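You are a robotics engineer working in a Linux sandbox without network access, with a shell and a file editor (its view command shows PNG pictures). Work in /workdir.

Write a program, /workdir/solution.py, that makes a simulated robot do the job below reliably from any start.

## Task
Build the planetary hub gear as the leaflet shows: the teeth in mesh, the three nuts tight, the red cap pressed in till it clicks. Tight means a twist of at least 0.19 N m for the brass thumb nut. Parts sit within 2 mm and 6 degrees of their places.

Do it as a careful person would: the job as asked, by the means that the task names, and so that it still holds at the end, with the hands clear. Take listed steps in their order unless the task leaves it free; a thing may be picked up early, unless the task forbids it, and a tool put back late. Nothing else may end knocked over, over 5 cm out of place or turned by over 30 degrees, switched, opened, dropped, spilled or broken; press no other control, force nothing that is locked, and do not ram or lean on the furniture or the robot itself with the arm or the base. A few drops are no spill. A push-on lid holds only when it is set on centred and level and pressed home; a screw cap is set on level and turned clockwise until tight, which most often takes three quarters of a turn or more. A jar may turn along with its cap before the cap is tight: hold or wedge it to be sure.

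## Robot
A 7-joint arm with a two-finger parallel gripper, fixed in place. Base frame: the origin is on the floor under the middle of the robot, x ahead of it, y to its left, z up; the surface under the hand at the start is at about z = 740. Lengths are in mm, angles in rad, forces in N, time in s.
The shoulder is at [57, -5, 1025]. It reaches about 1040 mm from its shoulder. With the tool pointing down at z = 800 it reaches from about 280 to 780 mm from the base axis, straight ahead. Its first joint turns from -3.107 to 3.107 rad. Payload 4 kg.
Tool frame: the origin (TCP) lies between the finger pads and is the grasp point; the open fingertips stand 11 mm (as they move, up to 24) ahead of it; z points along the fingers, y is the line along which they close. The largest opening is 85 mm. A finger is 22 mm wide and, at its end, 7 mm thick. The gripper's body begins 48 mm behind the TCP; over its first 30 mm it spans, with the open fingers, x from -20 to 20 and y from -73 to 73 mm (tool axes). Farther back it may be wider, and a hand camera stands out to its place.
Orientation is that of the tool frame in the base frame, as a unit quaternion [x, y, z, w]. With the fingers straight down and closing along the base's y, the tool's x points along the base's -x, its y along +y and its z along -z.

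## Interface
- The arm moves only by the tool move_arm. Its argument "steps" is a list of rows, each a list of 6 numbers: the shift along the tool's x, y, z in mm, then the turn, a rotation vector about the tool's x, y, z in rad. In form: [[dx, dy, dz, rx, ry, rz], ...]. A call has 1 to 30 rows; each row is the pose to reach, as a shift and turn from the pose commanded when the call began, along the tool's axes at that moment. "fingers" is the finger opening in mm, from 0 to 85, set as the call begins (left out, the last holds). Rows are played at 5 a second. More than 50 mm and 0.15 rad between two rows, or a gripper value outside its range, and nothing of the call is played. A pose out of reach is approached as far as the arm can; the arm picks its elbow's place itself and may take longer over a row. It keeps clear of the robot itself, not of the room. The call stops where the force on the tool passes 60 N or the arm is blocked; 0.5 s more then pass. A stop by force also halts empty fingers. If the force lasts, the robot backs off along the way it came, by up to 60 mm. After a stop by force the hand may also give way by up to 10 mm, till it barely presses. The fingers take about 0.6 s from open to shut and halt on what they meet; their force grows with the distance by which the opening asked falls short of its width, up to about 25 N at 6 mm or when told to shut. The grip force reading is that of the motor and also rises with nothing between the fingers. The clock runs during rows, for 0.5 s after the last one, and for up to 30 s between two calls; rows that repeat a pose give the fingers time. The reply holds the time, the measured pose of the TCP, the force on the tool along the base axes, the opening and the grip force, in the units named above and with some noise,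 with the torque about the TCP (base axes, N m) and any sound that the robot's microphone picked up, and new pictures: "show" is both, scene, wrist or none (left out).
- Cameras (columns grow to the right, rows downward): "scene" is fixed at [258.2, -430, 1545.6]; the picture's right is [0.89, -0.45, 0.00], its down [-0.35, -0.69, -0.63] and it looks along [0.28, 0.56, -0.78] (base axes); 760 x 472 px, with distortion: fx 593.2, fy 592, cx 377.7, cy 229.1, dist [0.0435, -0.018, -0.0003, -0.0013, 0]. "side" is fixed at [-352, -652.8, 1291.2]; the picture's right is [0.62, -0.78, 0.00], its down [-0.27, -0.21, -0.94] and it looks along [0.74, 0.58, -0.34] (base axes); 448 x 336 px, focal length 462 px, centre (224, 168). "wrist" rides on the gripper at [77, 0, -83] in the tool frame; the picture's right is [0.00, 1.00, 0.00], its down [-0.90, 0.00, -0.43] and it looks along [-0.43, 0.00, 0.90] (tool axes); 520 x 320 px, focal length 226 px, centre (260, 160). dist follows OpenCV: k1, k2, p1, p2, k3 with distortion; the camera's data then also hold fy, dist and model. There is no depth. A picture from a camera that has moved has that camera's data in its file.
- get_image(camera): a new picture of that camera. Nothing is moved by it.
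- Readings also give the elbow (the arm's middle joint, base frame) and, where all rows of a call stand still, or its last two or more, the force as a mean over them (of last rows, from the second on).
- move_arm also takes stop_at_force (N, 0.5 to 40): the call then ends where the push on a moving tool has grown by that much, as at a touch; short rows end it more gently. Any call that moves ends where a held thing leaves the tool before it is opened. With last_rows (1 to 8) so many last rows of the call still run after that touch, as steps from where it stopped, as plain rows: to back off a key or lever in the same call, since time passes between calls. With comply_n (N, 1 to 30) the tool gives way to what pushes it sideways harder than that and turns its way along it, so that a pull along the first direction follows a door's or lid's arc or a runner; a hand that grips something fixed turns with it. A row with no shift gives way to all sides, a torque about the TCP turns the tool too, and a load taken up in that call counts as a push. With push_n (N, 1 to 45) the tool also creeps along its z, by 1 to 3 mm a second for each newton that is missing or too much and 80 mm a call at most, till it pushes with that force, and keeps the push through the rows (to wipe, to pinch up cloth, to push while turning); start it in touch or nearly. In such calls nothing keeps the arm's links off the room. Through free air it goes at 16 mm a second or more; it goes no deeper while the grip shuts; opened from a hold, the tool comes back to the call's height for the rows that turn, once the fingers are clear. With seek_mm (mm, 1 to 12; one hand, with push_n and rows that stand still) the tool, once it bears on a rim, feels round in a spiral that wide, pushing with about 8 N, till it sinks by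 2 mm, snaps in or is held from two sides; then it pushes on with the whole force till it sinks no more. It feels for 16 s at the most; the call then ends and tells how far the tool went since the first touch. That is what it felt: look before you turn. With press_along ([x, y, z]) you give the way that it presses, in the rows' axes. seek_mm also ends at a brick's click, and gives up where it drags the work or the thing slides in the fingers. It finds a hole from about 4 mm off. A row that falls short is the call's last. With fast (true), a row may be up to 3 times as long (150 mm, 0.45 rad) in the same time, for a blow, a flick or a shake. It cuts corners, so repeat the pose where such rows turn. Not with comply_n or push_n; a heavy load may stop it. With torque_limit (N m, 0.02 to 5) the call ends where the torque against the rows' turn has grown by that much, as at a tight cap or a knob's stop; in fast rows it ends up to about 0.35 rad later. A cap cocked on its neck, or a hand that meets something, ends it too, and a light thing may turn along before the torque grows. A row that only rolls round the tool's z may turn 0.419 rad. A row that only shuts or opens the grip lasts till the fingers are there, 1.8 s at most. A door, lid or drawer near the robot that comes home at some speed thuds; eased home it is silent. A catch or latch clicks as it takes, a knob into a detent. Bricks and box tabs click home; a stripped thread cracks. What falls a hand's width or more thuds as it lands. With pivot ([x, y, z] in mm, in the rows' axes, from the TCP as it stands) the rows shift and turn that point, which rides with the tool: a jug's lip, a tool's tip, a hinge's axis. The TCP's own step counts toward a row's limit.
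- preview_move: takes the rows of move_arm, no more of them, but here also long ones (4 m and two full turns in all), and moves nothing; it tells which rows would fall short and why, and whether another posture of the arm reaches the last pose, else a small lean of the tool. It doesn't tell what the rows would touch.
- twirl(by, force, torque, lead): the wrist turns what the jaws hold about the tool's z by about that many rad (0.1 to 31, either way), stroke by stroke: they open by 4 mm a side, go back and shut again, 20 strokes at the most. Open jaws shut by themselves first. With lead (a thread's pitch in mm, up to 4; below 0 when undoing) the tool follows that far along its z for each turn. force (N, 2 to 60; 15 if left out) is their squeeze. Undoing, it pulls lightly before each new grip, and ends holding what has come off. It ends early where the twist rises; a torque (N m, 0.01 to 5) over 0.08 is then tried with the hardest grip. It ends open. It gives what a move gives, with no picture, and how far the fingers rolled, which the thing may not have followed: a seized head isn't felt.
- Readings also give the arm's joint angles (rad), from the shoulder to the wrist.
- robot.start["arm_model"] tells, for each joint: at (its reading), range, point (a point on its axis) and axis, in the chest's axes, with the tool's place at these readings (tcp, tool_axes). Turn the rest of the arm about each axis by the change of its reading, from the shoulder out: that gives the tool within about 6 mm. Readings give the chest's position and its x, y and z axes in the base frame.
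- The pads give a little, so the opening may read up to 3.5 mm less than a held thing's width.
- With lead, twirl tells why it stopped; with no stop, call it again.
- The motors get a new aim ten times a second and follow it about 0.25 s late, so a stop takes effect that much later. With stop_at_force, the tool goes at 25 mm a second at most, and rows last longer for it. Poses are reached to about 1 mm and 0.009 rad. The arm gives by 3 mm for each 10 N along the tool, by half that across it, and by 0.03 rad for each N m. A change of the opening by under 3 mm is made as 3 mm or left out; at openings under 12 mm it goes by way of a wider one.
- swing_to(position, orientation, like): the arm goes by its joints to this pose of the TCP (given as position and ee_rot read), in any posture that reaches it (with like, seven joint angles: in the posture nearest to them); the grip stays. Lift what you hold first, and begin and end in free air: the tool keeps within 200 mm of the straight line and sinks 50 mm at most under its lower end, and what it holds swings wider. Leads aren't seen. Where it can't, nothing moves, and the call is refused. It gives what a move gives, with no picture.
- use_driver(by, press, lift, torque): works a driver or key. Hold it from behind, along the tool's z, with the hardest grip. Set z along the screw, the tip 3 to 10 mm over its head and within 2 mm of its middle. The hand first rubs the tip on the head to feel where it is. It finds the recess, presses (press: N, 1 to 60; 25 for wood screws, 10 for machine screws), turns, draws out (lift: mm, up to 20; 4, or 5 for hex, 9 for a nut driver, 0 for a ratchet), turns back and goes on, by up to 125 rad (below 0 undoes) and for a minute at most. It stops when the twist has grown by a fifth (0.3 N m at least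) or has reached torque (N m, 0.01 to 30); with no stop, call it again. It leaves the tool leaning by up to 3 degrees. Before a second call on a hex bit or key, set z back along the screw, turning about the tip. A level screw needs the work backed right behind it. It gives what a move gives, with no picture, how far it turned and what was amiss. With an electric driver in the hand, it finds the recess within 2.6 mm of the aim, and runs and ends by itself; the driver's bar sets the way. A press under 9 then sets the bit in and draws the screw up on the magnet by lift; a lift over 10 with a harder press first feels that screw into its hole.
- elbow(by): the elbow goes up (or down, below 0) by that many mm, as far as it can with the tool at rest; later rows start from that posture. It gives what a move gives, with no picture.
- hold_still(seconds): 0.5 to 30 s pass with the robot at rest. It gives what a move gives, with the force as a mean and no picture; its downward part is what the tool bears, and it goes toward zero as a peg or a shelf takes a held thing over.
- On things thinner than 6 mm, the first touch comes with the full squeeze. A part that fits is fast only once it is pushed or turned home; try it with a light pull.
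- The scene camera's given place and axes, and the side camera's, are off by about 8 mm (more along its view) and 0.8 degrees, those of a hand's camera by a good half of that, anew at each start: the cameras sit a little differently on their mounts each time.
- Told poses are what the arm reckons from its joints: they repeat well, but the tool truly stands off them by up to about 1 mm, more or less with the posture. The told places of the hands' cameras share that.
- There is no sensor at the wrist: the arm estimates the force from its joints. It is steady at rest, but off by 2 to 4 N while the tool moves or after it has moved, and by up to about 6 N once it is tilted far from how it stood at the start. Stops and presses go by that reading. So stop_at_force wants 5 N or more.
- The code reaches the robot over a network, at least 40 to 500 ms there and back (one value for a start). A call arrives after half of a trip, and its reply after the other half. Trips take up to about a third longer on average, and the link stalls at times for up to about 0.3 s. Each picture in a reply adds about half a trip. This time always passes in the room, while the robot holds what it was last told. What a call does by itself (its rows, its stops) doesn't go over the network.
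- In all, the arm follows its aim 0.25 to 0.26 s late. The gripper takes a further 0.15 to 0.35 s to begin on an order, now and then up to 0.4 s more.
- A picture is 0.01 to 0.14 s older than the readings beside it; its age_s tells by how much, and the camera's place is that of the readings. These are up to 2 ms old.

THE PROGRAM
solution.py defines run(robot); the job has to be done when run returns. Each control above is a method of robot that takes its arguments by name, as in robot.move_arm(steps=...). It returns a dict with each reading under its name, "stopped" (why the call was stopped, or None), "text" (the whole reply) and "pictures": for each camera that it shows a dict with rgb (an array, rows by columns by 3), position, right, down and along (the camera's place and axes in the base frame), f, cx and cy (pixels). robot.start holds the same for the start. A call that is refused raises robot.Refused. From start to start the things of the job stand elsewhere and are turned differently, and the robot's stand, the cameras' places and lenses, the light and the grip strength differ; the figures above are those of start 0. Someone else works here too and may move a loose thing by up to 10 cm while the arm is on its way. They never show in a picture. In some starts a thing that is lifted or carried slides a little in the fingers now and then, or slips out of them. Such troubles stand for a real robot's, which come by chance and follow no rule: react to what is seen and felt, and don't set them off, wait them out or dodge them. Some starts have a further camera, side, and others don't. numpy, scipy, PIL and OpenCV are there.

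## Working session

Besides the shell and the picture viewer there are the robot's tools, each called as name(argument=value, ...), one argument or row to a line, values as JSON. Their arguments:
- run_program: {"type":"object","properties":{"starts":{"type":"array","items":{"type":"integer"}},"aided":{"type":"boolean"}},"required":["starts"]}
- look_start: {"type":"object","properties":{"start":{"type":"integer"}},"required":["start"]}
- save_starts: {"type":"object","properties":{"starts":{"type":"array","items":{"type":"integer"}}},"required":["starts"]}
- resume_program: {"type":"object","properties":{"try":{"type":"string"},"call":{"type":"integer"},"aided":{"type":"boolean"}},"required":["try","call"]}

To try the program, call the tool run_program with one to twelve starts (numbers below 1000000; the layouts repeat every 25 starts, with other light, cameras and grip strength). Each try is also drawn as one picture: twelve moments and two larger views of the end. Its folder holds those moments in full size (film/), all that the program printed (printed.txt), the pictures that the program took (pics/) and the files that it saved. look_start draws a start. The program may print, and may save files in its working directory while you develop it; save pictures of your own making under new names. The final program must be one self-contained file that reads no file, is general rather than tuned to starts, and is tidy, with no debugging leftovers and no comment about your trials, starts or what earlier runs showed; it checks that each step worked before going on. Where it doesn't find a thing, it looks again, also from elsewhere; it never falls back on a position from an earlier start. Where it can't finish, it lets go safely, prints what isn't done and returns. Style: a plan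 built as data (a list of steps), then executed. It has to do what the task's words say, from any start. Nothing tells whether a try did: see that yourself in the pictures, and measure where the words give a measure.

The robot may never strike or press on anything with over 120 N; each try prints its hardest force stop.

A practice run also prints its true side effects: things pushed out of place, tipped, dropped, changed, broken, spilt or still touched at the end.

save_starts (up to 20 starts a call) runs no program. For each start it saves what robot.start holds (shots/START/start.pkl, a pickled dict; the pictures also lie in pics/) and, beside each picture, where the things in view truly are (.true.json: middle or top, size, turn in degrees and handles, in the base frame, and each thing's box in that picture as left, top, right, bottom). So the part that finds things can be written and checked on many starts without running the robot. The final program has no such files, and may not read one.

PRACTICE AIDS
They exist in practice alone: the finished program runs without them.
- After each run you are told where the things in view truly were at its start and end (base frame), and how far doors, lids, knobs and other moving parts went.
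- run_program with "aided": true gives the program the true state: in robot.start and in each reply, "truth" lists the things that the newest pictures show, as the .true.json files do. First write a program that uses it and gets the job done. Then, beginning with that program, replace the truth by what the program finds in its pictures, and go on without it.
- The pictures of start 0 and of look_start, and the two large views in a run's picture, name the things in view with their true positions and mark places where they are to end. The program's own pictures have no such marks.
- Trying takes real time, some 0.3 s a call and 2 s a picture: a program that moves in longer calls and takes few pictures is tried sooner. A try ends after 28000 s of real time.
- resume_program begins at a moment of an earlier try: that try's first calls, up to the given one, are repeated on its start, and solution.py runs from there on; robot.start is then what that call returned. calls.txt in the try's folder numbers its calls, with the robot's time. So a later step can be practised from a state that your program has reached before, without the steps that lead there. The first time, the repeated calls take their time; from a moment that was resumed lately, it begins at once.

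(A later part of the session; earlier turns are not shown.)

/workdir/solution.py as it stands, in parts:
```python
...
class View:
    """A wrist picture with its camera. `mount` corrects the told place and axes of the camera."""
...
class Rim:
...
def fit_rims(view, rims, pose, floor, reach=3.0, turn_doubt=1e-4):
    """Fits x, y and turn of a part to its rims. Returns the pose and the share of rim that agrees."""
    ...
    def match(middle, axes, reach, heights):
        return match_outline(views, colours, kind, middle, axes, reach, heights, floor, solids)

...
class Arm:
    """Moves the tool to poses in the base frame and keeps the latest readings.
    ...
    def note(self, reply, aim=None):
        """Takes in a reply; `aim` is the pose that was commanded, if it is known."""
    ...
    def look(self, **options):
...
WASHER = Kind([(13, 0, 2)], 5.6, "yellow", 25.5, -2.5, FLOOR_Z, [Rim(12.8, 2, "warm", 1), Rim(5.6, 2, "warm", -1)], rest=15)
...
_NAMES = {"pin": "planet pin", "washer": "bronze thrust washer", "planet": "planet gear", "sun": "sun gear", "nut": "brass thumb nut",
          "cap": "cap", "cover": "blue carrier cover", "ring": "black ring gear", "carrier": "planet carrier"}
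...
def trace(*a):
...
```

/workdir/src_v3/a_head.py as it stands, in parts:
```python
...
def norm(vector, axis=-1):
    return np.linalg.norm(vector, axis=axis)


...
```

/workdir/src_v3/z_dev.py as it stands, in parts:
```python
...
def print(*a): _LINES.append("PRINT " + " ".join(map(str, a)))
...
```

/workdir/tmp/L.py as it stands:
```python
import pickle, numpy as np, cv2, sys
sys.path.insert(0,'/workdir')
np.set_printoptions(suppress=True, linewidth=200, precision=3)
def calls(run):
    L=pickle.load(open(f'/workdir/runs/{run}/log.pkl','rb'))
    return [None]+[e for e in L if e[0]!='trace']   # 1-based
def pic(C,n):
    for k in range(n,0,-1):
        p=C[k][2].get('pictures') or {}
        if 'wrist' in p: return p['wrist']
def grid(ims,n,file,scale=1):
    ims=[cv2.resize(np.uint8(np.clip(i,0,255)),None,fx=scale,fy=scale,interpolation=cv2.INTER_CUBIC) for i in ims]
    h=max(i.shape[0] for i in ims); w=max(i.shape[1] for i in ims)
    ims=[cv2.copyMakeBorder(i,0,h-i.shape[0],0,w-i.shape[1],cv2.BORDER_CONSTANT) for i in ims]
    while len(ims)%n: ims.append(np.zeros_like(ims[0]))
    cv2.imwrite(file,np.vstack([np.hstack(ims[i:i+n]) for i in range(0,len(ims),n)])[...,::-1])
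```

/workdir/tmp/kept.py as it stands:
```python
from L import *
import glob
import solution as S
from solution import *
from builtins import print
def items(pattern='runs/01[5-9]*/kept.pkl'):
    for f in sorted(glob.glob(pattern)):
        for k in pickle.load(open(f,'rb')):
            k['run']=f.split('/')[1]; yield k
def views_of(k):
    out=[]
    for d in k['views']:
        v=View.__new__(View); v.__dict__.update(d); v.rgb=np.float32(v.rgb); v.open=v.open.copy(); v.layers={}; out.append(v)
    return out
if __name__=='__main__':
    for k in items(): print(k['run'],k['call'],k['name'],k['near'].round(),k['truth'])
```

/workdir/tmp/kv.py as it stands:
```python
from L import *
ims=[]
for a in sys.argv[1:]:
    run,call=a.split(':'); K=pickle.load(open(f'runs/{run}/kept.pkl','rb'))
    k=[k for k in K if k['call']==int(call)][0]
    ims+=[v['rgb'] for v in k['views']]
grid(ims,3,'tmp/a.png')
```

```bash
cd /workdir; for s in 26 30; do echo == $s; grep -v "PRINT\|HIGH\|strays\|stock" runs/020_start$s/trace.txt | tac | grep -B400 -m1 "INJECTED" | tac | cut -c1-170 | head -50; done; grep -m2 "calib\|carrier at" runs/020_start44/trace.txt | cut -c1-150; python3 tmp/kv.py 020_start44:75
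```

```text
== 26
[578] INJECTED planet False [651.1, 215.8, 845.8] 0.0
[578] TROUBLE a move ended early (stopped in row 1: the held thing left the tool)
[579] STEP mesh planet 1 with the ring t 957.5 cpu 34.0
[581] carrier [-0.146  0.244 -0.004] 0.85
[581] seat planet 0 [2.61 1.09] 0.27 0.15
[583] carrier [-0.124 -0.194  0.002] 0.89
[583] seat planet 0 [2.49 1.31] 0.54 0.12
[585] carrier [-0.039  0.26   0.   ] 0.31
[585] carrier [ 4.251 11.106 -0.035] 0.23
[585] TROUBLE the carrier is not where it was
[589] refound [664.73 232.54  -0.71] 0.29
[589] TROUBLE the carrier was not found again
[593] refound [661.48 232.55  -0.04] 0.29
[593] TROUBLE the carrier was not found again
[597] refound [661.53 232.97  -0.03] 0.36
[597] TROUBLE the carrier was not found again
[601] refound [661.56 232.75  -0.04] 0.33
[601] TROUBLE the carrier was not found again
[605] refound [661.49 232.54  -0.04] 0.25
[605] TROUBLE the carrier was not found again
[609] refound [661.42 233.11  -0.03] 0.39
[609] TROUBLE the carrier was not found again
== 30
[312] INJECTED planet True [469.8, 90.5, 860.3] 0.0
[312] TROUBLE a move ended early (stopped in row 1: the held thing left the tool)
[313] STEP mesh planet 2 with the ring t 520.4 cpu 10.7
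[319] LOCATE planet 0.8 [470.  91.] [437.3  87.7  11.5] [0. 0. 1.] ([437.0, 88.0, 12.0], 0, 55.0)
[325] LOCATE planet 1.09 [437.  88.] [437.3  87.7  11.5] [0. 0. 1.] ([437.0, 88.0, 12.0], 0, 55.0)
[327] measure planet [437.47  87.82   0.12] [0.2 0.2] 1.0 0.86
[330] grip planet [ 0.03 -0.01 28.5 ] 19.6 19.5 [0.1, -0.6, 0.0] 0.0 0.0 0.0
[333] carrier [-0.099  0.319  0.   ] 0.68
[333] ringphase -2.5 0.86
[335] reaim [ 0.4 -0.9  2.7] 0.003 [-1.3, -1.0, 3.3]
[337] lowered planet 43.56 [-0.09  0.06] [-0.8, -1.9, 0.2]
[337] TROUBLE the planet does not go home
[341] put down planet [470.  90.] 0.8 0.0 0.0 True
[343] STEP mesh planet 2 with the ring t 561.4 cpu 14.0
[345] measure planet [469.63  90.88   0.16] [-0.4  0.9] 1.0 0.86
[348] grip planet [-0.03  0.08 28.  ] 20.0 19.9 [-0.9, 0.0, 0.8] -0.22 0.0 0.0
[350] STOPPED stopped in row 3: the held thing left the tool; the commanded pose is now the measured one [470.1, 91.0, 844.9]
[350] TROUBLE a move ended early (stopped in row 3: the held thing left the tool; the commanded pose is now the measured one)
[351] STEP mesh planet 2 with the ring t 572.4 cpu 14.1
[357] LOCATE planet 1.1 [470.  91.] [474.8 114.7  11.5] [0. 0. 1.] ([475.0, 115.0, 12.0], 0, 49.0)
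[359] measure planet [475.05 115.37   0.02] [0.2 0.7] 1.0 0.85
[362] grip planet [ 0.03  0.1  27.9 ] 20.0 19.4 [0.1, 0.1, 0.4] 0.0 0.0 0.0
[365] carrier [ 0.115 -0.214  0.   ] 0.71
[365] ringphase -2.46 0.86
[367] reaim [-0.1  0.2  2.3] 0.006 [-1.9, -1.6, 3.7]
[370] lowered planet 44.09 [-0.61  0.39] [-1.5, -0.8, 1.3]
[370] TROUBLE the planet does not go home
[374] put down planet [470.  90.] -0.4 0.0 0.0 True
[376] STEP mesh planet 2 with the ring t 605.8 cpu 15.9
[378] measure planet [469.93  89.99  -0.01] [-0.1 -0. ] 1.0 0.86
[381] grip planet [ 0.19  0.11 27.7 ] 19.6 19.9 [1.1, -0.1, 0.0] -0.22 0.0 0.0
[384] carrier [-0.055 -0.067  0.   ] 0.73
[384] ringphase -2.47 0.85
[386] reaim [0.  0.5 2.4] 0.007 [-0.4, -0.9, 1.9]
[388] reaim [-0.4  0.4  2. ] 0.006 [-2.1, -1.1, 4.2]
[390] reaim [-0.2  0.6  2. ] 0.005 [-6.0, -0.8, 9.4]
[390] TROUBLE the hand does not get to its place
[393] reaim [-0.5 -0.5 -5. ] 0.017 [1.0, -1.2, -2.4]
[396] put down planet [470.  90.] -0.4 0.0 0.0 True
[36] calib [  0.832   2.961   1.503   0.008   0.007  -0.003 697.617 154.376   0.814  -0.558   0.326] 740.0 0.088 [5.53 3.77 0.01]
```

View /workdir/tmp/a.png

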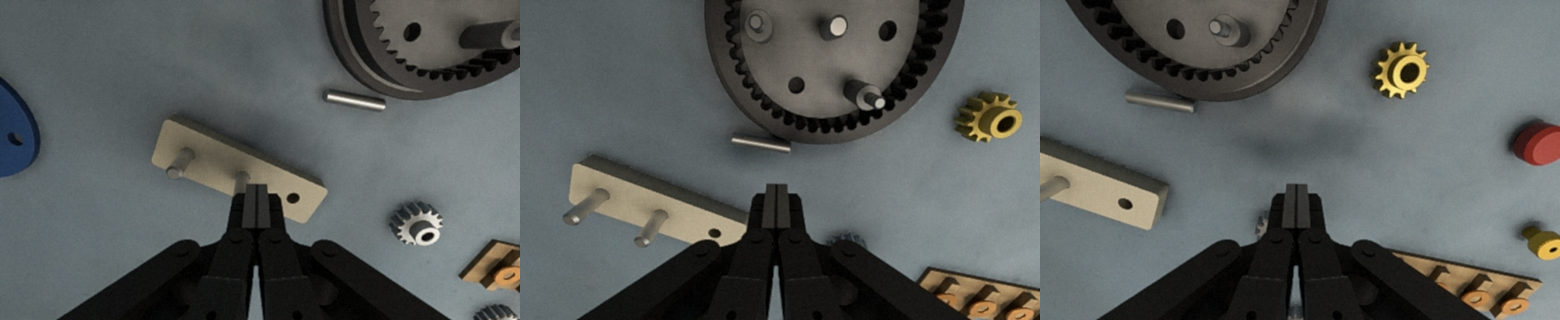

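```bash
cd /workdir; grep -v "PRINT\|HIGH\|strays\|stock" runs/020_start30/trace.txt | grep -A44 -m1 "STEP mesh planet 1" | cut -c1-170; echo; grep -v "PRINT\|HIGH\|strays\|stock\|carrier \|measure\|reaim" runs/020_start26/trace.txt | awk '/INJECTED/{c++} c>=1' | head -70 | cut -c1-150
```

```text
[173] STEP mesh planet 1 with the ring t 310.5 cpu 5.4
[175] measure planet [463.6   68.53  -0.2 ] [-0.2  0.4] 1.0 0.85
[178] grip planet [ 0.01  0.43 28.3 ] 19.2 19.8 [-0.2, 0.5, -0.2] 0.0 0.0 0.0
[182] carrier [ 0.056 -0.069  0.   ] 0.98
[182] ringphase 1.66 0.72
[187] INJECTED planet True [606.2, 143.4, 862.2] 0.0
[187] TROUBLE a move ended early (stopped in row 1: the held thing left the tool)
[188] STEP mesh planet 1 with the ring t 331.3 cpu 5.6
[190] carrier [-0.038 -0.13   0.001] 0.78
[190] seat planet 0 [ 1.02 -0.  ] 0.42 0.11
[192] carrier [-0.044  0.309 -0.003] 0.89
[192] seat planet 0 [1.78 0.31] 0.58 0.31
[194] carrier [ 0.308  0.035 -0.001] 0.88
[194] seat planet 0 [3.77 0.82] 0.71 0.24
[200] LOCATE planet 0.36 [592. 135.] [574.1  95.4  27. ] [-0.66 -0.75  0.09] ([600.0, 132.0, 44.0], 64, 68.0)
[221] measure planet [644.   -65.81   0.19] [-0.1 -0.2] 1.0 0.85
[224] grip planet [ 0.04  0.01 27.5 ] 20.0 19.9 [-1.1, -0.9, -0.5] 0.0 0.0 0.0
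[228] carrier [-0.36  -0.391  0.003] 0.9
[228] ringphase 1.68 0.72
[230] lowered planet 29.26 [ 1.27 -0.27] [2.5, 1.0, -0.1]
[231] STOPPED stopped in row 1: it sank and bears again, or is held from two sides; the commanded pose is now the measured one [634.2, 144.4, 819.0]
[231] seek [634.2 144.4 819. ] [1.6, 0.9, 0.1]  | stopped in row 1: it sank and bears again, or is held from two sides; the commanded pose is now the measured one
[233] lowered planet 22.24 [ 5.27 -2.77] [-0.9, 2.5, -0.1]
[236] lowered planet 8.98 [ 3.47 -2.47] [0.3, 1.7, -5.2]
[239] lowered planet 1.7 [ 4.27 -0.87] [0.7, 3.6, -1.4]
[242] lowered planet -0.49 [ 3.47 -1.77] [-5.6, 0.3, 2.7]
[245] reaim [ 1.2 -2.1 -2.1] 0.003 [-0.8, 1.6, -1.2]
[248] carrier [ 0.344  0.253 -0.004] 0.72
[248] seat planet 0 [ 0.01 -0.45] 0.92 0.88
[248] STEP mesh planet 2 with the ring t 428.1 cpu 8.6
[250] measure planet [ 391.77 -214.89   -0.04] [-0.2  0.5] 1.0 0.83
[253] grip planet [ 0.09 -0.01 28.1 ] 20.0 20.0 [1.6, -1.1, 0.4] 0.0 0.0 0.0
[257] carrier [-0.464 -0.138  0.002] 0.7
[257] ringphase -2.39 0.82
[259] reaim [ 0.3 -0.5  2.8] 0.006 [-2.8, -2.6, 3.1]
[261] lowered planet 43.99 [ 0.7  -0.59] [-1.6, -0.8, -0.7]
[261] TROUBLE the planet does not go home
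[265] put down planet [470.  90.] -0.8 0.0 0.0 True
[267] STEP mesh planet 2 with the ring t 458.9 cpu 8.8
[269] measure planet [471.05  90.61  -0.08] [1.1 0.6] 1.0 0.86
[272] grip planet [ 0.08  0.34 28.  ] 20.0 19.4 [0.6, -0.1, -0.5] 0.0 0.0 0.0
[273] STOPPED stopped in row 5: the held thing left the tool; the commanded pose is now the measured one [470.9, 90.7, 796.7]
[273] TROUBLE a move ended early (stopped in row 5: the held thing left the tool; the commanded pose is now the measured one)
[274] STEP mesh planet 2 with the ring t 468.1 cpu 8.9
[280] LOCATE planet 1.08 [471.  91.] [471.1  90.6  11.5] [0. 0. 1.] ([471.0, 90.0, 12.0], 0, 43.0)

[74] INJECTED ring False [393.1, 391.2, 796.9] 0.0
[74] TROUBLE a move ended early (stopped in row 1: the held thing left the tool)
[81] LOCATE ring 1.53 [449. 344.] [449.4 338.1   9. ] [0. 0. 1.] ([449.0, 338.0, 9.0], 0, -139.0)
[86] grip ring [  0.05 -55.65  15.68] 12.6 21.7 [1.8, 1.2, 0.1] 0.0 0.0 0.0
[93] INJECTED ring False [636.4, 180.0, 795.0] 0.0
[93] TROUBLE a move ended early (stopped in row 1: the held thing left the tool)
[96] seat ring 0 [-0.49 -0.36] 0.69 0.93
[98] touched -0.1
[100] touched -0.2
[102] touched -0.0
[102] STEP stand pin 1 in its hole t 175.6 cpu 5.8
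[107] grip pin [-0.15 -0.36 33.1 ] 10.0 21.3 [1.9, 1.9, 0.9] 0.0 0.0 0.0
[113] lowered pin -0.5 [ 0.28 -0.04] [1.8, 1.0, 2.8]
[117] seat pin 0 [-0.02  0.2 ] 1.0 1.0
[119] touched -0.3
[119] STEP stand pin 2 in its hole t 206.8 cpu 6.1
[147] grip pin [-0.04  0.04 33.4 ] 9.6 22.0 [0.8, -0.2, 1.2] 0.0 0.0 0.0
[153] INJECTED pin True [558.2, 313.3, 841.2] 0.0
[153] TROUBLE a move ended early (stopped in row 1: the held thing left the tool)
[154] STEP stand pin 2 in its hole t 260.6 cpu 7.9
[160] LOCATE pin 1.06 [564. 336.] [569.5 316.1   2.5] [0.91 0.41 0.  ] ([569.0, 317.0, 5.0], 90, -67.0)
[163] grip pin [-0.43  0.   20.4 ] 10.0 21.8 [1.1, 0.7, 0.6] -0.13 0.0 0.0
[166] put down pin [510. 330.] -0.2 1.2 0.0 False
[175] LOCATE pin 1.05 [510. 330.] [509.9 330.8   3. ] [-0.29  0.96  0.  ] ([509.0, 331.0, 5.0], 90, 15.0)
[178] grip pin [ 3.47  0.14 23.83] 10.0 21.7 [1.4, -0.2, 1.9] 1.23 -0.52 1.05
[182] INJECTED pin False [493.2, 340.2, 836.8] 0.0
[182] TROUBLE a move ended early (stopped in row 1: the held thing left the tool)
[183] STEP stand pin 2 in its hole t 311.5 cpu 9.8
[189] LOCATE pin 1.04 [510. 331.] [501.4 291.    3.5] [-0.04  1.    0.  ] ([501.0, 291.0, 5.0], 90, 2.0)
[195] LOCATE pin 1.1 [501. 291.] [501.1 291.    2.5] [-0.04  1.    0.  ] ([501.0, 291.0, 5.0], 90, 2.0)
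[198] grip pin [ 2.7  -0.44 23.88] 10.0 21.7 [1.3, 1.9, 1.4] 1.03 -0.52 1.05
[202] put down pin [450. 310.] 0.8 -1.2 1.05 True
[209] grip pin [ 0.29  0.43 33.  ] 10.0 21.3 [1.4, 0.9, 0.3] 0.0 0.0 0.0
[215] lowered pin -0.41 [0.08 0.17] [-0.3, 0.2, 2.6]
[219] seat pin 1 [0.16 0.04] 1.0 1.0
[221] touched -0.5
[221] STEP stand pin 3 in its hole t 383.6 cpu 11.7
[226] grip pin [-0.15 -0.1  33.6 ] 10.0 21.8 [2.2, 0.0, -0.9] 0.0 0.0 0.0
[232] lowered pin -1.01 [ 0.67 -0.28] [2.8, 1.2, 0.4]
[236] seat pin 2 [-0.12 -0.94] 0.8 1.0
[238] touched -0.5
[238] STEP slip washer 1 on t 412.4 cpu 12.0
[266] grip washer [ 0.57  0.24 20.5 ] 25.9 21.1 [2.0, 1.9, 0.3] 0.12 0.0 0.0
[272] lowered washer -1.72 [ 0.57 -0.46] [1.5, 1.8, 2.2]
[276] seat washer 0 [-0.26  0.05] 0.72 1.0
[276] STEP slip washer 2 on t 470.8 cpu 13.8
[315] LOCATE washer 1.5 [540.  -5.] [524.2  40.   15. ] [-0.04 -0.08  1.  ] ([525.0, 40.0, 16.0], 0, -90.0)
[321] LOCATE washer 1.52 [524.  40.] [524.8  85.6  15.5] [-0.13 -0.12  0.98] ([525.0, 86.0, 16.0], 0, -90.0)
[325] grip washer [-8.32 -0.76 22.18] 24.1 21.9 [-0.4, -1.0, 10.3] 1.3 1.05 0.92
[327] STEP slip washer 2 on t 547.7 cpu 17.8
[352] LOCATE washer 1.51 [525.  86.] [526.6  42.5  16. ] [0. 0. 1.] ([527.0, 43.0, 16.0], 0, -89.0)
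[358] LOCATE washer 1.5 [527.  42.] [526.7  42.5  16. ] [0. 0. 1.] ([527.0, 43.0, 16.0], 0, -89.0)
[365] grip washer [-6.59 -0.09 17.04] 25.5 22.2 [1.1, 1.1, 1.3] 0.0 0.45 0.45
[369] put down washer [ 610. -110.] 7.3 0.0 0.45 True
[377] grip washer [-11.92  -0.88  25.05] 0.0 16.3 [1.5, 0.9, 3.7] 0.0 0.45 0.45
[378] TROUBLE the fingers missed the washer
[378] STEP slip washer 2 on t 631.6 cpu 21.6
[386] grip washer [-14.25  -1.76  23.44] 0.0 12.2 [0.5, -1.6, 11.4] -0.26 0.45 0.45
[387] TROUBLE the fingers missed the washer
[387] STEP slip washer 2 on t 644.4 cpu 21.7
[393] grip washer [-11.14  -1.24  23.53] 24.8 22.2 [0.1, -0.1, 9.2] 0.26 0.45 0.45
[399] lowered washer -1.25 [ 0.77 -0.44] [0.2, 1.3, 0.1]
[403] seat washer 1 [ 0.1  -0.14] 0.71 1.0
[403] STEP slip washer 3 on t 672.6 cpu 21.9
[439] LOCATE washer 1.39 [540.  -5.] [526.9  -3.9  16. ] [-0.09  0.    1.  ] ([527.0, -4.0, 16.0], 0, -90.0)
[446] grip washer [-6.48  0.21 17.78] 25.5 21.8 [2.3, 0.0, 1.2] 0.0 0.45 0.45
[450] put down washer [ 610. -110.] 6.9 0.0 0.45 True
[458] grip washer [-11.26   0.36  23.26] 24.8 21.8 [-0.1, 0.7, 9.3] 0.26 0.45 0.45
[464] lowered washer -1.35 [0.26 0.48] [2.9, 2.6, 1.2]
[468] seat washer 2 [-0.52 -0.74] 0.72 1.0
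```

```bash
cd /workdir; grep -v "PRINT\|HIGH" runs/020_start26/trace.txt | awk -F'[][]' '($2<=40)||($2>=119&&$2<=147)||($2>=238&&$2<=330)' | cut -c1-420
```

```text
[0] STEP find the carrier t 0.0 cpu 0.3
[7] reaim [-0.9 -0.4  1.7] 0.01 [1.2, 1.1, 1.6]
[21] stock carrier2.1@657,228
[38] touched -0.5
[38] calib [ -0.089  -1.414  -2.852  -0.002  -0.002  -0.009 658.096 231.239   0.072  -0.526   0.315] 739.5 0.088 [3.18 3.08 0.  ]
[38] stock nut2.2@489,218 nut2.1@422,-24 planet2.0@592,45 nut1.9@421,135 washer1.7@525,86 washer1.6@525,40 cap2.0@686,-172 sun1.8@688,57 planet1.9@656,-34 ring2.1@712,421 pin1.8@545,467 pin1.8@557,424 pin1.8@568,382 sun1.2@539,102 sun1.2@511,103 cover1.6@545,622 planet2.0@759,-25
[38] STEP lay the ring gear on the carrier t 67.5 cpu 3.8
[40] measure ring [721.06 420.31   0.07] [ 8.8 -0.6] 1.0 0.89
[119] touched -0.3
[119] STEP stand pin 2 in its hole t 206.8 cpu 6.1
[121] measure pin [559.33 428.79   0.  ] [2.8 4.7] 0.2 1.0
[123] measure pin [562.13 431.9    0.  ] [5.6 7.8] 0.25 1.0
[142] stock nut2.1@489,217 nut2.0@422,-24 planet1.9@592,45 washer1.6@524,86 cap2.0@687,-172 nut2.1@421,136 planet2.0@656,-35 sun1.8@689,57 washer1.6@525,-54 pin2.4@548,477 pin2.4@568,438 pin2.4@588,398 sun1.2@510,104 sun1.2@536,104 cover1.6@545,622 planet2.0@759,-25
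[142] strays 0.11@520,-10 0.09@550,510
[144] measure pin [566.99 437.34   0.  ] [-1.1 -0.3] 1.0 1.0
[147] grip pin [-0.04  0.04 33.4 ] 9.6 22.0 [0.8, -0.2, 1.2] 0.0 0.0 0.0
[238] touched -0.5
[238] STEP slip washer 1 on t 412.4 cpu 12.0
[240] measure washer [522.14  92.57   0.  ] [-2.2  6.7] 0.17 1.0
[242] measure washer [524.59  93.28   0.  ] [0.3 7.4] 0.22 1.0
[261] stock nut2.1@489,217 nut2.1@422,-24 planet1.9@592,45 washer2.3@525,85 cap2.0@687,-173 sun1.7@688,57 nut2.1@421,135 planet2.0@657,-34 washer2.3@525,-54 planet1.5@584,399 sun1.2@512,105 sun1.2@537,104 cover1.6@545,622 planet2.0@759,-25 planet1.4@569,433 planet1.4@549,472
[261] strays 0.17@430,-50 0.13@485,240 0.78@540,-5
[263] measure washer [524.64 -52.36   0.  ] [-0.7  1.6] 1.0 1.0
[266] grip washer [ 0.57  0.24 20.5 ] 25.9 21.1 [2.0, 1.9, 0.3] 0.12 0.0 0.0
[270] carrier [ 0.427  0.064 -0.002] 0.86
[272] lowered washer -1.72 [ 0.57 -0.46] [1.5, 1.8, 2.2]
[276] carrier [-0.368 -0.262 -0.002] 0.82
[276] seat washer 0 [-0.26  0.05] 0.72 1.0
[276] STEP slip washer 2 on t 470.8 cpu 13.8
[278] measure washer [527.52  78.74   0.  ] [ 2.8 -6.6] 0.14 1.0
[280] measure washer [524.15  86.73   0.  ] [-0.5  1.3] 0.33 1.0
[290] reaim [ 1.   0.6 -1.8] 0.011 [2.3, 1.2, 1.9]
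[302] stock nut2.1@489,217 nut2.1@422,-24 planet1.9@591,45 washer2.3@525,86 cap2.0@687,-172 nut2.0@421,135 planet2.0@656,-34 sun1.8@689,57 planet1.5@584,398 planet1.4@545,476 sun1.2@511,104 sun1.2@537,104 cover1.6@544,622 planet2.0@759,-25 planet1.4@569,434
[302] strays 0.14@430,-50 0.13@485,240 0.77@540,-5
[304] measure washer [528.29  92.49   0.  ] [3.5 6.3] 0.15 1.0
[306] measure washer [524.93  86.17   0.  ] [0.1 0. ] 0.42 1.0
[315] LOCATE washer 1.5 [540.  -5.] [524.2  40.   15. ] [-0.04 -0.08  1.  ] ([525.0, 40.0, 16.0], 0, -90.0)
[321] LOCATE washer 1.52 [524.  40.] [524.8  85.6  15.5] [-0.13 -0.12  0.98] ([525.0, 86.0, 16.0], 0, -90.0)
[325] grip washer [-8.32 -0.76 22.18] 24.1 21.9 [-0.4, -1.0, 10.3] 1.3 1.05 0.92
[326] STOPPED stopped in row 4: the held thing left the tool; the commanded pose is now the measured one [523.6, 70.7, 786.1]
[326] TROUBLE a move ended early (stopped in row 4: the held thing left the tool; the commanded pose is now the measured one)
[327] STEP slip washer 2 on t 547.7 cpu 17.8
```

```bash
cd /workdir; python3 - <<'P'
import sys; sys.path.insert(0,'tmp')
from L import *
C=calls('020_start26')
ims=[pic(C,n)['rgb'] for n in (240,242,263,280,306)]
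# survey pics
S=[n for n in range(1,22) if 'wrist' in (C[n][2].get('pictures') or {})]
print(S)
ims+=[pic(C,n)['rgb'] for n in S[1:2]]
grid(ims,3,'tmp/a.png',1.25)
P
```

```text
[5, 9, 11, 13, 15, 17, 19, 21]
```

View /workdir/tmp/a.png

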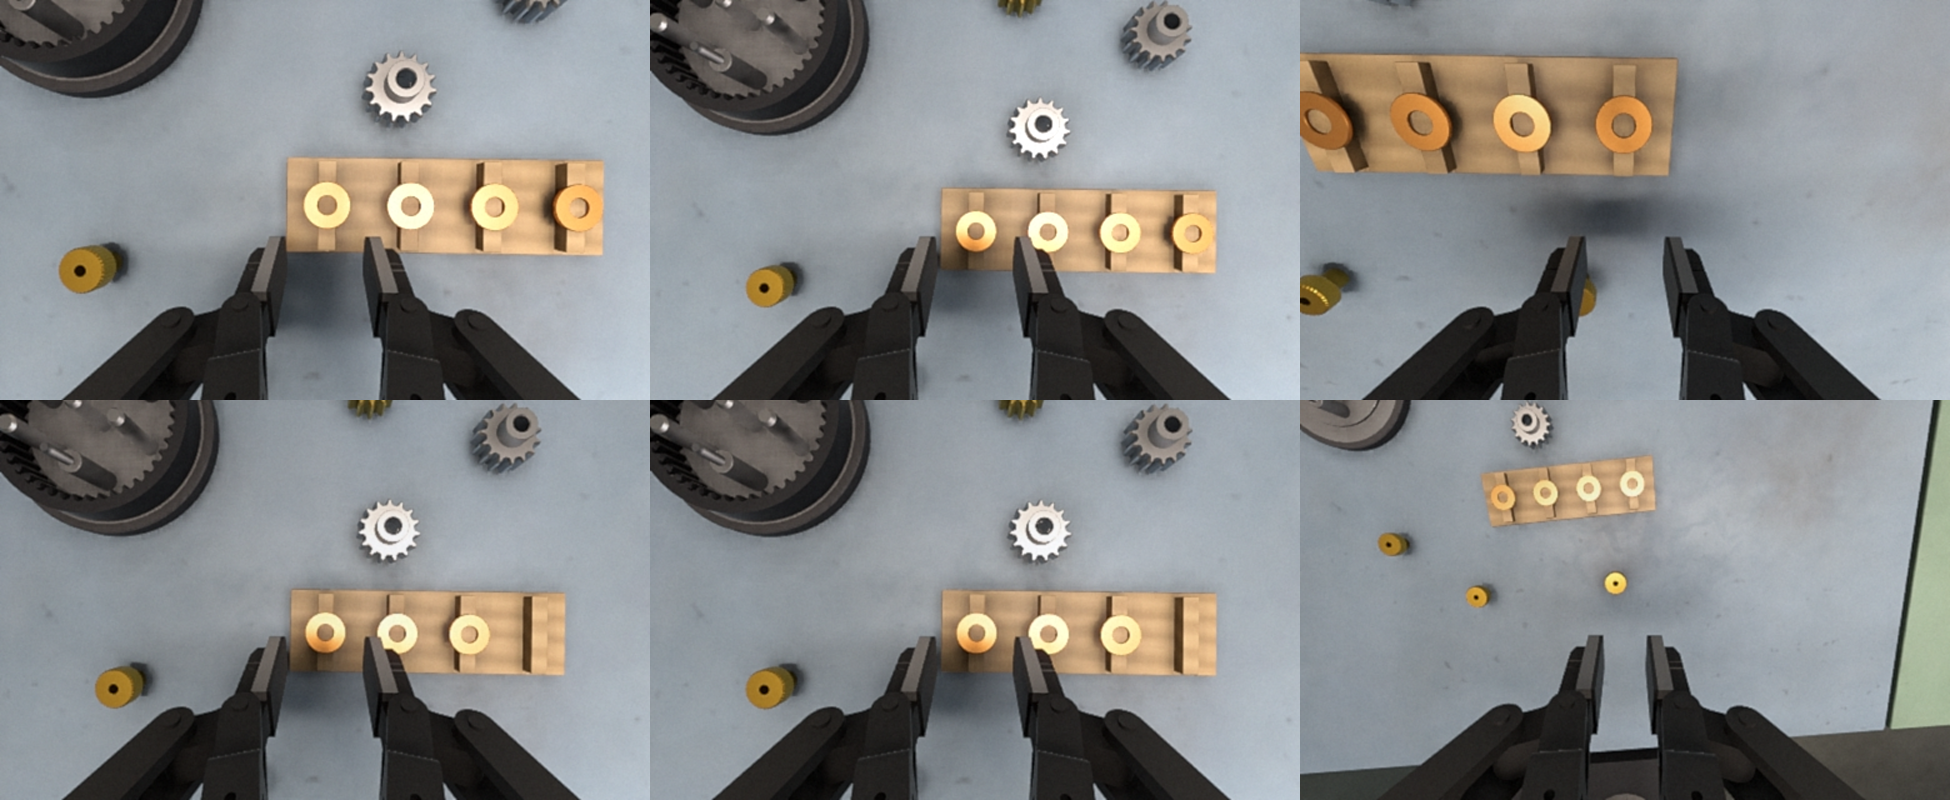

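```bash
cd /workdir; python3 tmp/kv.py 020_start30:200; cat tmp/slips.py | head -30; cat tmp/x4.py | head -40
```

```text
from L import *
import glob,os
for d in sorted(glob.glob('runs/*/log.pkl')):
    run=d.split('/')[1]
    try: C=calls(run)
    except Exception as e: print(run,'ERR'); continue
    grips=0; held=None; dist=0; out=[]
    for k in range(1,len(C)):
        if len(C[k])<3 or not isinstance(C[k][2],dict): continue
        kw,r=C[k][1],C[k][2]
        if 'position' not in r: continue
        p=np.array(r['position'])
        if held is not None: dist+=np.linalg.norm(p-last)
        last=p
        if r.get('stopped') and 'left the tool' in r['stopped'] and held is not None:
            out.append((k,k-held[0],round(held[2],1),round(dist),round(r['t']-held[3],1),(p-held[1]).round()))
            held=None
        if kw.get('fingers')==0 and r['finger_gap']>3 and held is None: held=(k,p,r['finger_gap'],r['t']); dist=0; grips+=1
        elif kw.get('fingers',0) and held is not None: held=None
    print(run,grips,out)
from kept import *
from multiprocessing import Pool
cv2.setNumThreads(1)
def one(k):
    kind=KINDS[k['name']]; views=views_of(k)
    s,m,a=fit_outline(views,[colour_layers(v,k['hue'])[kind.colour] for v in views],kind,k['near'],k['floor'],k['solids'])
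    t=k['truth'] or ([0,0,0],None)
    return f"{k['run']} {k['call']} {k['name']} {k.get('tag','')} d{norm(k['near']-t[0][:2]):.0f} t{t[1]}".ljust(44)+f"{s:.2f} {(m-[0,0,740]-t[0]).round().astype(int)} t{np.degrees(np.arccos(a[2])):.0f}"
if __name__=='__main__':
    ks=[]; seen=set()
    for k in items():
        if k['run']=='015_start1' and k['call']>186 or k['run']=='017_start12' and k['call']>190 or k['run'] in('017_start5','017_start9') and k['call']>100: continue
        ks.append(k)
        so=k['solids']; pl=[p for p in so if p[2]==20.3 and p[3]<760 and norm(p[:2]-k['near'])<75]
        for p in pl[:1]:
            if (k['run'],tuple(p[:2].round())) in seen: continue
            seen.add((k['run'],tuple(p[:2].round())))
            ks.append({**k,'name':'planet','tag':'seen','near':p[:2],'solids':so[norm(so[:,:2]-p[:2])>3],'truth':([*p[:2],12],0)})
        if not pl and k['name']!='planet' and k['run'] not in seen:
            seen.add(k['run']); ks.append({**k,'name':'planet','tag':'NONE'})
            if k['name']!='pin': ks.append({**k,'name':'pin','tag':'NONE'})
    with Pool(2) as p:
        for l in p.imap(one,ks): print(l,flush=True)
```

View /workdir/tmp/a.png

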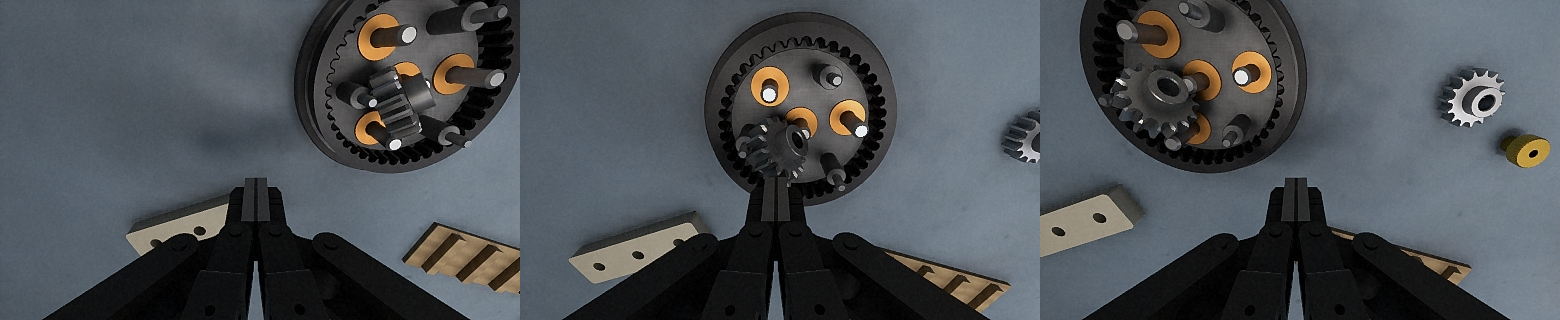

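```bash
cd /workdir; cat > tmp/slips2.py <<'P'
from L import *
import glob,re
tot=0; res=[]
for d in sorted(glob.glob('runs/*/log.pkl')):
    run=d.split('/')[1]
    if run[:3] in ('018','019'): continue
    try: C=calls(run)
    except Exception as e: continue
    held=None; dist=0; grips=0; car=None; out=[]
    for k in range(1,len(C)):
        if len(C[k])<3 or not isinstance(C[k][2],dict): continue
        kw,r=C[k][1],C[k][2]
        if 'position' not in r: continue
        for t in r.get('truth') or []:
            if t['name'].endswith('planet carrier'): car=np.array(t['centre'][:2])
        p=np.array(r['position'])
        if held is not None: dist+=np.linalg.norm(p-last)
        last=p
        if r.get('stopped') and 'left the tool' in r['stopped'] and held is not None:
            out.append(f"c{k} w{held[2]:.0f} path{dist:.0f} dt{r['t']-held[3]:.1f} z{p[2]-740:.0f} car{np.linalg.norm(p[:2]-car) if car is not None else -1:.0f} from{np.linalg.norm(held[1][:2]-car) if car is not None else -1:.0f}")
            held=None
        if kw.get('fingers')==0 and r['finger_gap']>3 and held is None: held=(k,p,r['finger_gap'],r['t']); dist=0; grips+=1
        elif kw.get('fingers',0) and held is not None: held=None
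    tot+=grips
    if out: print(run,grips,' | '.join(out))
print(tot)
P
python3 tmp/slips2.py
```

```text
010_start1 1 c41 w13 path76 dt3.6 z98 car213 from226
010_start10 1 c42 w12 path353 dt6.7 z97 car74 from260
010_start13 2 c52 w12 path125 dt6.7 z98 car172 from241
010_start16 28 c302 w25 path85 dt2.9 z124 car411 from419
010_start18 5 c82 w10 path193 dt3.9 z121 car89 from222
010_start2 29 c41 w12 path70 dt3.9 z96 car282 from304
010_start6 1 c41 w12 path91 dt3.8 z96 car103 from151
010_start7 23 c48 w12 path94 dt3.4 z97 car148 from182 | c301 w35 path168 dt3.4 z101 car192 from325 | c341 w25 path18 dt1.4 z56 car174 from174 | c349 w25 path103 dt2.9 z125 car102 from137
011_start1 1 c61 w12 path432 dt9.2 z119 car192 from213
012_start11 12 c162 w25 path106 dt3.1 z105 car59 from130
015_start10 30 c326 w25 path100 dt3.3 z71 car143 from183
015_start18 27 c181 w20 path89 dt3.0 z72 car331 from398
017_start1 24 c303 w35 path56 dt3.2 z62 car329 from361
017_start14 8 c47 w13 path378 dt9.5 z73 car55 from188 | c71 w13 path236 dt14.5 z91 car95 from45 | c188 w13 path46 dt9.9 z80 car120 from136
017_start8 15 c66 w12 path231 dt16.1 z52 car100 from55
020_start26 19 c56 w13 path165 dt4.8 z92 car75 from213 | c326 w24 path10 dt1.0 z46 car210 from210
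020_start29 22 c87 w12 path18 dt2.0 z43 car211 from211
020_start30 18 c273 w20 path17 dt1.2 z57 car141 from141 | c350 w20 path65 dt2.6 z105 car142 from143
020_start33 13 c235 w25 path50 dt2.5 z77 car145 from145 | c282 w24 path4 dt1.0 z31 car164 from165 | c306 w23 path8 dt1.1 z31 car158 from157
020_start37 29 c271 w25 path85 dt4.5 z92 car71 from109
020_start44 2 c64 w10 path134 dt4.0 z120 car61 from165
1224
```

```bash
cd /workdir; cat tmp/kept.py; cat tmp/cal4.py | head -20; grep -h "measure" runs/01[5-9]*/trace.txt runs/020*/trace.txt | awk '{n=$3; s=$(NF-1); c[n]++; if(s<0.6) b[n]++; if(s>=0.6&&s<0.85) m[n]++} END{for(k in c) print k,c[k],b[k],m[k]}'
```

```text
from L import *
import glob
import solution as S
from solution import *
from builtins import print
def items(pattern='runs/01[5-9]*/kept.pkl'):
    for f in sorted(glob.glob(pattern)):
        for k in pickle.load(open(f,'rb')):
            k['run']=f.split('/')[1]; yield k
def views_of(k):
    out=[]
    for d in k['views']:
        v=View.__new__(View); v.__dict__.update(d); v.rgb=np.float32(v.rgb); v.open=v.open.copy(); v.layers={}; out.append(v)
    return out
if __name__=='__main__':
    for k in items(): print(k['run'],k['call'],k['name'],k['near'].round(),k['truth'])
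from L import *
import solution as S
from solution import *
import sys
def cal(run,show=False,touch=None):
    C=calls(run); tr=[l for l in open(f'runs/{run}/trace.txt')]
    line=[l for l in tr if 'calib' in l][0]; n=int(line[1:line.index(']')])
    ids=[k for k in range(1,n+1) if 'wrist' in (C[k][2].get('pictures') or {})][-len(CALIBRATION):]
    vals=line[line.index('calib')+5:].replace('[',' ').replace(']',' ').split()
    xy=np.array(list(map(float,vals[6:8]))); fl=float(vals[11])
    class R: start=C[1][2]
    job=Job(R); it=iter(ids); job.travel=lambda *a,**k:None
    views=[]
    def look():
        r=C[next(it)][2]; job.arm.note(r); job.arm.stay=lambda **k:None
        views.append(Arm.look(job.arm)); return views[-1]
    job.arm.look=look
    job.touch=lambda xy,h,height,**k:fl-740+39
    S._LINES.clear()
    try: job.calibrate(xy+[3,-2])
cap 26  
trying 48  
nut 46  
washer 164 28 5
[501.2 1  
[463.8 1  
[574.4 1  
a 51  
stopped 495 178 2
ring 151 88 
[510.9 1  
pin 190 91 1
[634.2 1  
sun 26  
[543. 1  
[661.8 1  
planet 101 2 
cover 48  2
```

```bash
cd /workdir; cat > tmp/meas.py <<'P'
from L import *
import glob,re
import solution as S
from solution import *
from builtins import print
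def view_at(C,n,mount):
    a=Arm.__new__(Arm); a.mount=mount; a.sounds=[]; a.note(C[n][2]); a.stay=lambda **k:None
    return Arm.look(a)
def calib(run):
    ls=[l for l in open(f'runs/{run}/trace.txt') if ' calib ' in l]
    if not ls: return None
    v=ls[-1][ls[-1].index('calib')+5:].replace('[',' ').replace(']',' ').split()
    return np.array(list(map(float,v[:6]))),float(v[11])
def measures(name,pat='runs/0[12][05-9]_*/trace.txt'):
    for f in sorted(glob.glob(pat)):
        run=f.split('/')[1]
        if run<'015': continue
        try: c=calib(run)
        except Exception: c=None
        if not c: continue
        C=None
        for l in open(f):
            m=re.match(r'\[(\d+)\] measure (\w+) \[(.*?)\] \[(.*?)\] (\S+) (\S+)',l)
            if not m or m[2]!=name: continue
            C=C or calls(run); n=int(m[1]); p=np.array(m[3].split(),float); d=np.array(m[4].split(),float)
            T=[t for t in C[n][2].get('truth') or [] if t['name'].endswith(S._NAMES[name])]
            g=p[:2]-d
            t=min(T,key=lambda t:norm(np.array(t['centre'][:2])-g)) if T else None
            yield dict(run=run,n=n,view=view_at(C,n,c[0]),floor=c[1],guess=g,share=float(m[5]),truth=t)
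P
cat > tmp/m1.py <<'P'
from meas import *
def layer(self,name):
    if name not in self.layers:
        red, green, blue = np.moveaxis(self.rgb + 12, 2, 0)
        ratios = {"grey": (red + green + blue) / 3, "warm": red / blue, "k1": red*green/blue, "k16": red*green**1.6/blue,"k2": red*green**2/blue,"r2":red**2/blue,"r3":red**2*green/blue}
        self.layers[name] = 100 * np.log(ratios[name])
    return self.layers[name]
View.layer=layer
names=['warm','grey','k1','k16','r2','r3']; R=[]
for m in measures('washer'):
    t=m['truth']
    if not t or norm(np.array(t['centre'][:2])-m['guess'])>8: continue
    base=t['centre'][2]-1; base=m['floor']+(15 if base>750 else 0)
    out=[]
    for nm in names:
        p,s=fit_rims(m['view'],[replace(r,layer=nm) for r in WASHER.rims],m['guess'],base,8.0)
        out+=[s,norm(p[:2]-t['centre'][:2])]
    R.append([base>750]+out)
    if min(out[::2][:1])<0.85: print(m['run'],m['n'],base>750,np.round(out,2))
R=np.array(R)
for k in (0,1):
    r=R[R[:,0]==k]; print(k,len(r),[(n,int((r[:,1+2*i]<0.6).sum()),int((r[:,1+2*i]<0.85).sum()),round(np.median(r[:,2+2*i]),2)) for i,n in enumerate(names)])
P
cd /workdir && PYTHONPATH=$PYTHONPATH:tmp python3 tmp/m1.py
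```

```text
015_start10 114 False [ 0.    7.15  0.05 11.25  0.04  9.35  0.09 10.94  0.04 10.08  0.08  9.87]
015_start10 131 False [ 0.    8.43  0.08 10.25  0.09 10.29  0.1  10.01  0.04 10.66  0.17  7.28]
015_start10 146 False [ 0.01  7.95  0.14 10.28  0.22 11.45  0.21 10.66  0.08  8.47  0.12 10.46]
015_start10 180 False [ 0.01 11.73  0.04  4.27  0.    3.29  0.14  3.48  0.04  4.97  0.17  3.26]
015_start11 114 False [0.17 1.92 0.11 5.74 0.18 6.54 0.12 4.32 0.16 7.7  0.13 4.4 ]
015_start11 129 False [0.17 1.77 0.09 5.92 0.09 5.64 0.09 5.65 0.12 6.15 0.09 5.72]
015_start11 144 False [0.12 7.31 0.12 7.25 0.07 3.96 0.11 5.91 0.07 4.74 0.11 6.01]
015_start11 158 False [0.15 6.71 0.12 4.08 0.1  4.1  0.15 5.3  0.11 4.16 0.14 4.5 ]
015_start13 124 False [ 0.1   6.11  0.09 10.58  0.04 22.26  0.18 10.49  0.07  8.07  0.11  9.93]
015_start13 139 False [0.04 3.88 0.1  9.7  0.03 7.35 0.15 9.47 0.07 6.73 0.17 9.61]
015_start13 154 False [ 0.02 11.27  0.1   6.98  0.11  7.46  0.12  7.53  0.1   6.82  0.13  7.84]
015_start13 169 False [ 0.11  3.06  0.08  8.91  0.09  7.87  0.12  7.77  0.14 10.1   0.11  7.99]
015_start16 106 False [ 0.07  8.71  0.08  7.81  0.14 11.01  0.14 10.51  0.14 10.8   0.17 10.38]
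015_start16 121 False [0.07 5.51 0.09 4.38 0.03 4.18 0.05 2.45 0.07 5.09 0.05 4.18]
015_start16 136 False [ 0.05 10.26  0.07  6.67  0.07  6.25  0.09  4.39  0.09  7.31  0.1   7.81]
015_start16 151 False [ 0.04  5.36  0.07  9.96  0.07 11.17  0.12 11.55  0.11 10.78  0.1  10.86]
015_start18 117 False [0.   6.05 0.07 5.53 0.05 7.18 0.09 7.64 0.07 7.36 0.15 5.18]
015_start18 132 False [0.   7.56 0.1  9.57 0.   7.77 0.12 8.17 0.07 9.16 0.16 8.98]
015_start18 146 False [ 0.    9.2   0.05 10.21  0.05 13.21  0.08 13.27  0.05 14.27  0.07 13.03]
015_start18 161 False [ 0.    8.26  0.05 10.31  0.1  12.23  0.14 13.18  0.07  9.83  0.17 13.11]
015_start2 114 False [ 0.08 12.38  0.14 12.07  0.15 11.3   0.12 13.1   0.13 10.61  0.11 13.15]
015_start2 129 False [ 0.18 11.63  0.09  5.13  0.15  4.84  0.15  4.75  0.11  5.13  0.12  7.05]
015_start2 144 False [ 0.11  7.91  0.1  11.86  0.    7.21  0.04  9.49  0.13 13.9   0.04  9.7 ]
015_start2 159 False [ 0.07 10.62  0.1  11.36  0.13 11.43  0.1  11.69  0.12 11.4   0.13 11.28]
015_start3 103 False [ 0.   11.87  0.    8.63  0.   12.71  0.1   9.91  0.   12.71  0.08 12.55]
015_start3 118 False [ 0.    5.64  0.01  9.22  0.    8.86  0.08 12.42  0.    8.86  0.04 11.38]
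015_start3 133 False [0.   5.24 0.   7.94 0.   5.   0.02 5.95 0.   5.   0.   7.35]
015_start3 148 False [ 0.   10.37  0.    1.7   0.    4.04  0.    4.04  0.    3.5   0.    4.04]
015_start6 133 False [ 0.03  6.41  0.07 12.22  0.11 12.05  0.1  11.98  0.09 12.67  0.11 11.87]
015_start6 148 False [ 0.    7.28  0.05 11.62  0.07 11.62  0.08 12.06  0.07 11.58  0.09 13.54]
015_start6 163 False [ 0.    5.65  0.04 36.24  0.05 11.31  0.04 11.29  0.08 11.35  0.05 11.14]
015_start6 178 False [ 0.04 12.64  0.07 10.47  0.07 10.59  0.13  9.93  0.05 12.93  0.17 10.71]
015_start7 141 False [0.09 9.26 0.09 1.93 0.05 8.03 0.12 5.89 0.08 8.11 0.11 8.11]
015_start7 156 False [0.09 9.12 0.09 4.39 0.03 5.9  0.15 6.7  0.03 4.45 0.14 6.36]
015_start7 171 False [0.08 5.46 0.07 8.67 0.07 6.88 0.09 6.38 0.09 7.01 0.08 6.2 ]
015_start7 186 False [0.14 9.68 0.04 2.49 0.05 5.49 0.03 5.68 0.07 5.21 0.05 4.06]
017_start0 106 False [ 0.07  6.83  0.04  9.87  0.03 12.06  0.07 10.18  0.09 13.17  0.07 10.28]
017_start0 121 False [ 0.1   4.76  0.05 11.86  0.05 12.66  0.04 12.53  0.07 14.4   0.04 12.52]
017_start0 136 False [ 0.    9.19  0.07 12.96  0.04 14.22  0.04 13.94  0.09 14.65  0.05 13.72]
017_start0 151 False [ 0.05  7.    0.12 10.75  0.09 11.46  0.05 10.87  0.1  12.48  0.07 10.9 ]
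017_start1 156 False [ 0.08  7.69  0.13  3.97  0.04 11.78  0.07 14.02  0.05 11.43  0.07 13.84]
017_start1 171 False [0.05 9.18 0.11 6.19 0.08 7.36 0.15 8.07 0.1  8.39 0.15 7.92]
017_start1 186 False [0.09 8.26 0.1  5.08 0.07 5.95 0.12 8.71 0.13 6.56 0.15 5.76]
017_start1 201 False [0.08 2.12 0.17 6.92 0.17 8.74 0.2  7.47 0.15 9.25 0.14 7.89]
017_start15 126 False [ 0.   10.44  0.11  9.11  0.09  9.33  0.15  8.81  0.08  9.96  0.08  9.31]
017_start15 157 False [ 0.08 11.51  0.03  4.59  0.05  6.55  0.07  6.58  0.09 10.84  0.05  6.17]
017_start15 173 False [ 0.16 14.87  0.09  7.28  0.08  8.59  0.09  8.19  0.01 40.7   0.1   8.38]
017_start15 190 False [ 0.08 15.16  0.07  9.34  0.05 13.45  0.07 11.5   0.07 14.13  0.04 13.29]
017_start15 218 False [0.14 4.51 0.07 4.03 0.03 5.82 0.05 3.26 0.1  3.84 0.05 5.41]
017_start15 220 False [ 0.09 10.39  0.04  5.5   0.1   6.49  0.1   5.55  0.11 11.07  0.07  7.32]
017_start15 225 False [ 0.07 14.67  0.04 10.25  0.    3.27  0.03 12.01  0.05  2.88  0.07  9.18]
017_start15 240 False [ 0.   11.7   0.07  7.09  0.07  8.14  0.12  6.81  0.08  8.04  0.11  7.07]
017_start15 274 False [ 0.08  7.16  0.08  9.31  0.1  10.69  0.08  9.95  0.09 13.71  0.1   9.71]
017_start15 276 False [ 0.09  6.54  0.04  9.97  0.11 12.34  0.11 10.84  0.11  4.97  0.07 10.8 ]
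017_start4 136 False [0.07 9.06 0.04 5.43 0.07 1.49 0.1  3.18 0.07 1.86 0.13 0.87]
017_start4 151 False [ 0.17 10.25  0.14  4.98  0.05  7.27  0.04  9.55  0.04  6.23  0.04  9.82]
017_start4 153 False [ 0.1  11.    0.07 10.38  0.08  1.59  0.04  7.62  0.11  2.59  0.05  8.02]
017_start4 171 False [0.07 4.06 0.05 5.32 0.04 3.18 0.07 5.33 0.07 2.59 0.08 4.34]
017_start4 186 False [ 0.08 10.2   0.07  5.71  0.07  7.07  0.1   5.59  0.04 24.12  0.11  5.83]
017_start8 188 False [ 0.1   3.92  0.13  8.04  0.09  9.99  0.2   8.48  0.09 10.73  0.18  8.42]
017_start8 203 False [ 0.14 10.62  0.08  5.93  0.07  4.07  0.16  4.31  0.05  4.51  0.2   4.08]
017_start8 218 False [ 0.11  6.38  0.07  9.17  0.13  8.19  0.16  8.68  0.09 10.64  0.11  9.19]
017_start8 233 False [ 0.22  5.45  0.04  8.9   0.07 15.83  0.07  8.14  0.13 12.62  0.04  8.22]
020_start26 240 True [0.16 7.24 1.   0.19 1.   0.18 1.   0.19 0.99 0.15 1.   0.19]
020_start26 242 True [0.24 7.67 1.   0.43 0.98 0.45 1.   0.44 0.86 0.5  1.   0.44]
020_start26 278 True [0.16 7.72 1.   0.33 1.   0.35 1.   0.34 0.98 0.38 1.   0.34]
020_start26 280 True [0.33 1.17 1.   0.41 0.95 0.44 1.   0.41 0.78 0.49 1.   0.41]
020_start26 304 True [0.15 7.17 1.   0.35 1.   0.34 1.   0.35 1.   0.32 1.   0.35]
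020_start26 306 True [0.43 0.44 1.   0.35 0.95 0.29 1.   0.32 0.82 0.26 1.   0.32]
020_start26 360 True [0.17 7.76 1.   0.5  1.   0.5  1.   0.5  0.97 0.47 1.   0.5 ]
020_start26 362 True [0.47 0.71 1.   0.68 0.96 0.65 1.   0.67 0.93 0.62 1.   0.66]
020_start26 428 True [0.18 7.11 1.   0.62 0.97 0.61 1.   0.62 0.67 0.54 1.   0.62]
020_start26 430 True [0.18 7.7  1.   0.77 0.96 0.73 1.   0.75 0.9  0.65 1.   0.75]
020_start26 441 True [0.16 7.75 1.   0.29 1.   0.27 1.   0.28 0.92 0.31 1.   0.28]
020_start26 443 True [0.4  1.53 1.   0.26 0.96 0.31 1.   0.28 0.86 0.37 1.   0.28]
020_start26 489 True [0.18 6.96 1.   0.61 1.   0.58 1.   0.61 0.86 0.5  1.   0.6 ]
020_start26 491 True [0.15 7.81 1.   0.72 1.   0.7  1.   0.71 0.99 0.65 1.   0.71]
020_start26 528 True [0.21 8.57 1.   1.18 1.   1.2  1.   1.18 0.84 1.24 1.   1.19]
020_start26 530 True [0.19 8.19 1.   0.72 1.   0.7  1.   0.71 0.96 0.71 1.   0.71]
020_start29 382 True [0.7  0.89 1.   0.81 0.97 0.8  1.   0.82 1.   0.83 1.   0.82]
020_start29 384 True [0.58 1.94 1.   0.87 1.   0.91 1.   0.87 1.   0.9  1.   0.87]
020_start39 125 True [0.21 6.73 1.   0.66 0.89 0.65 1.   0.69 0.95 0.58 1.   0.69]
020_start39 127 True [0.47 1.58 1.   0.67 0.95 0.58 1.   0.66 0.95 0.64 1.   0.66]
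0 79 [('warm', 63, 63, np.float64(7.0)), ('grey', 63, 63, np.float64(6.92)), ('k1', 63, 63, np.float64(7.18)), ('k16', 63, 63, np.float64(7.53)), ('r2', 63, 63, np.float64(7.36)), ('r3', 63, 63, np.float64(7.81))]
1 78 [('warm', 19, 20, np.float64(0.79)), ('grey', 0, 0, np.float64(0.61)), ('k1', 0, 0, np.float64(0.61)), ('k16', 0, 0, np.float64(0.62)), ('r2', 0, 4, np.float64(0.61)), ('r3', 0, 0, np.float64(0.62))]
```

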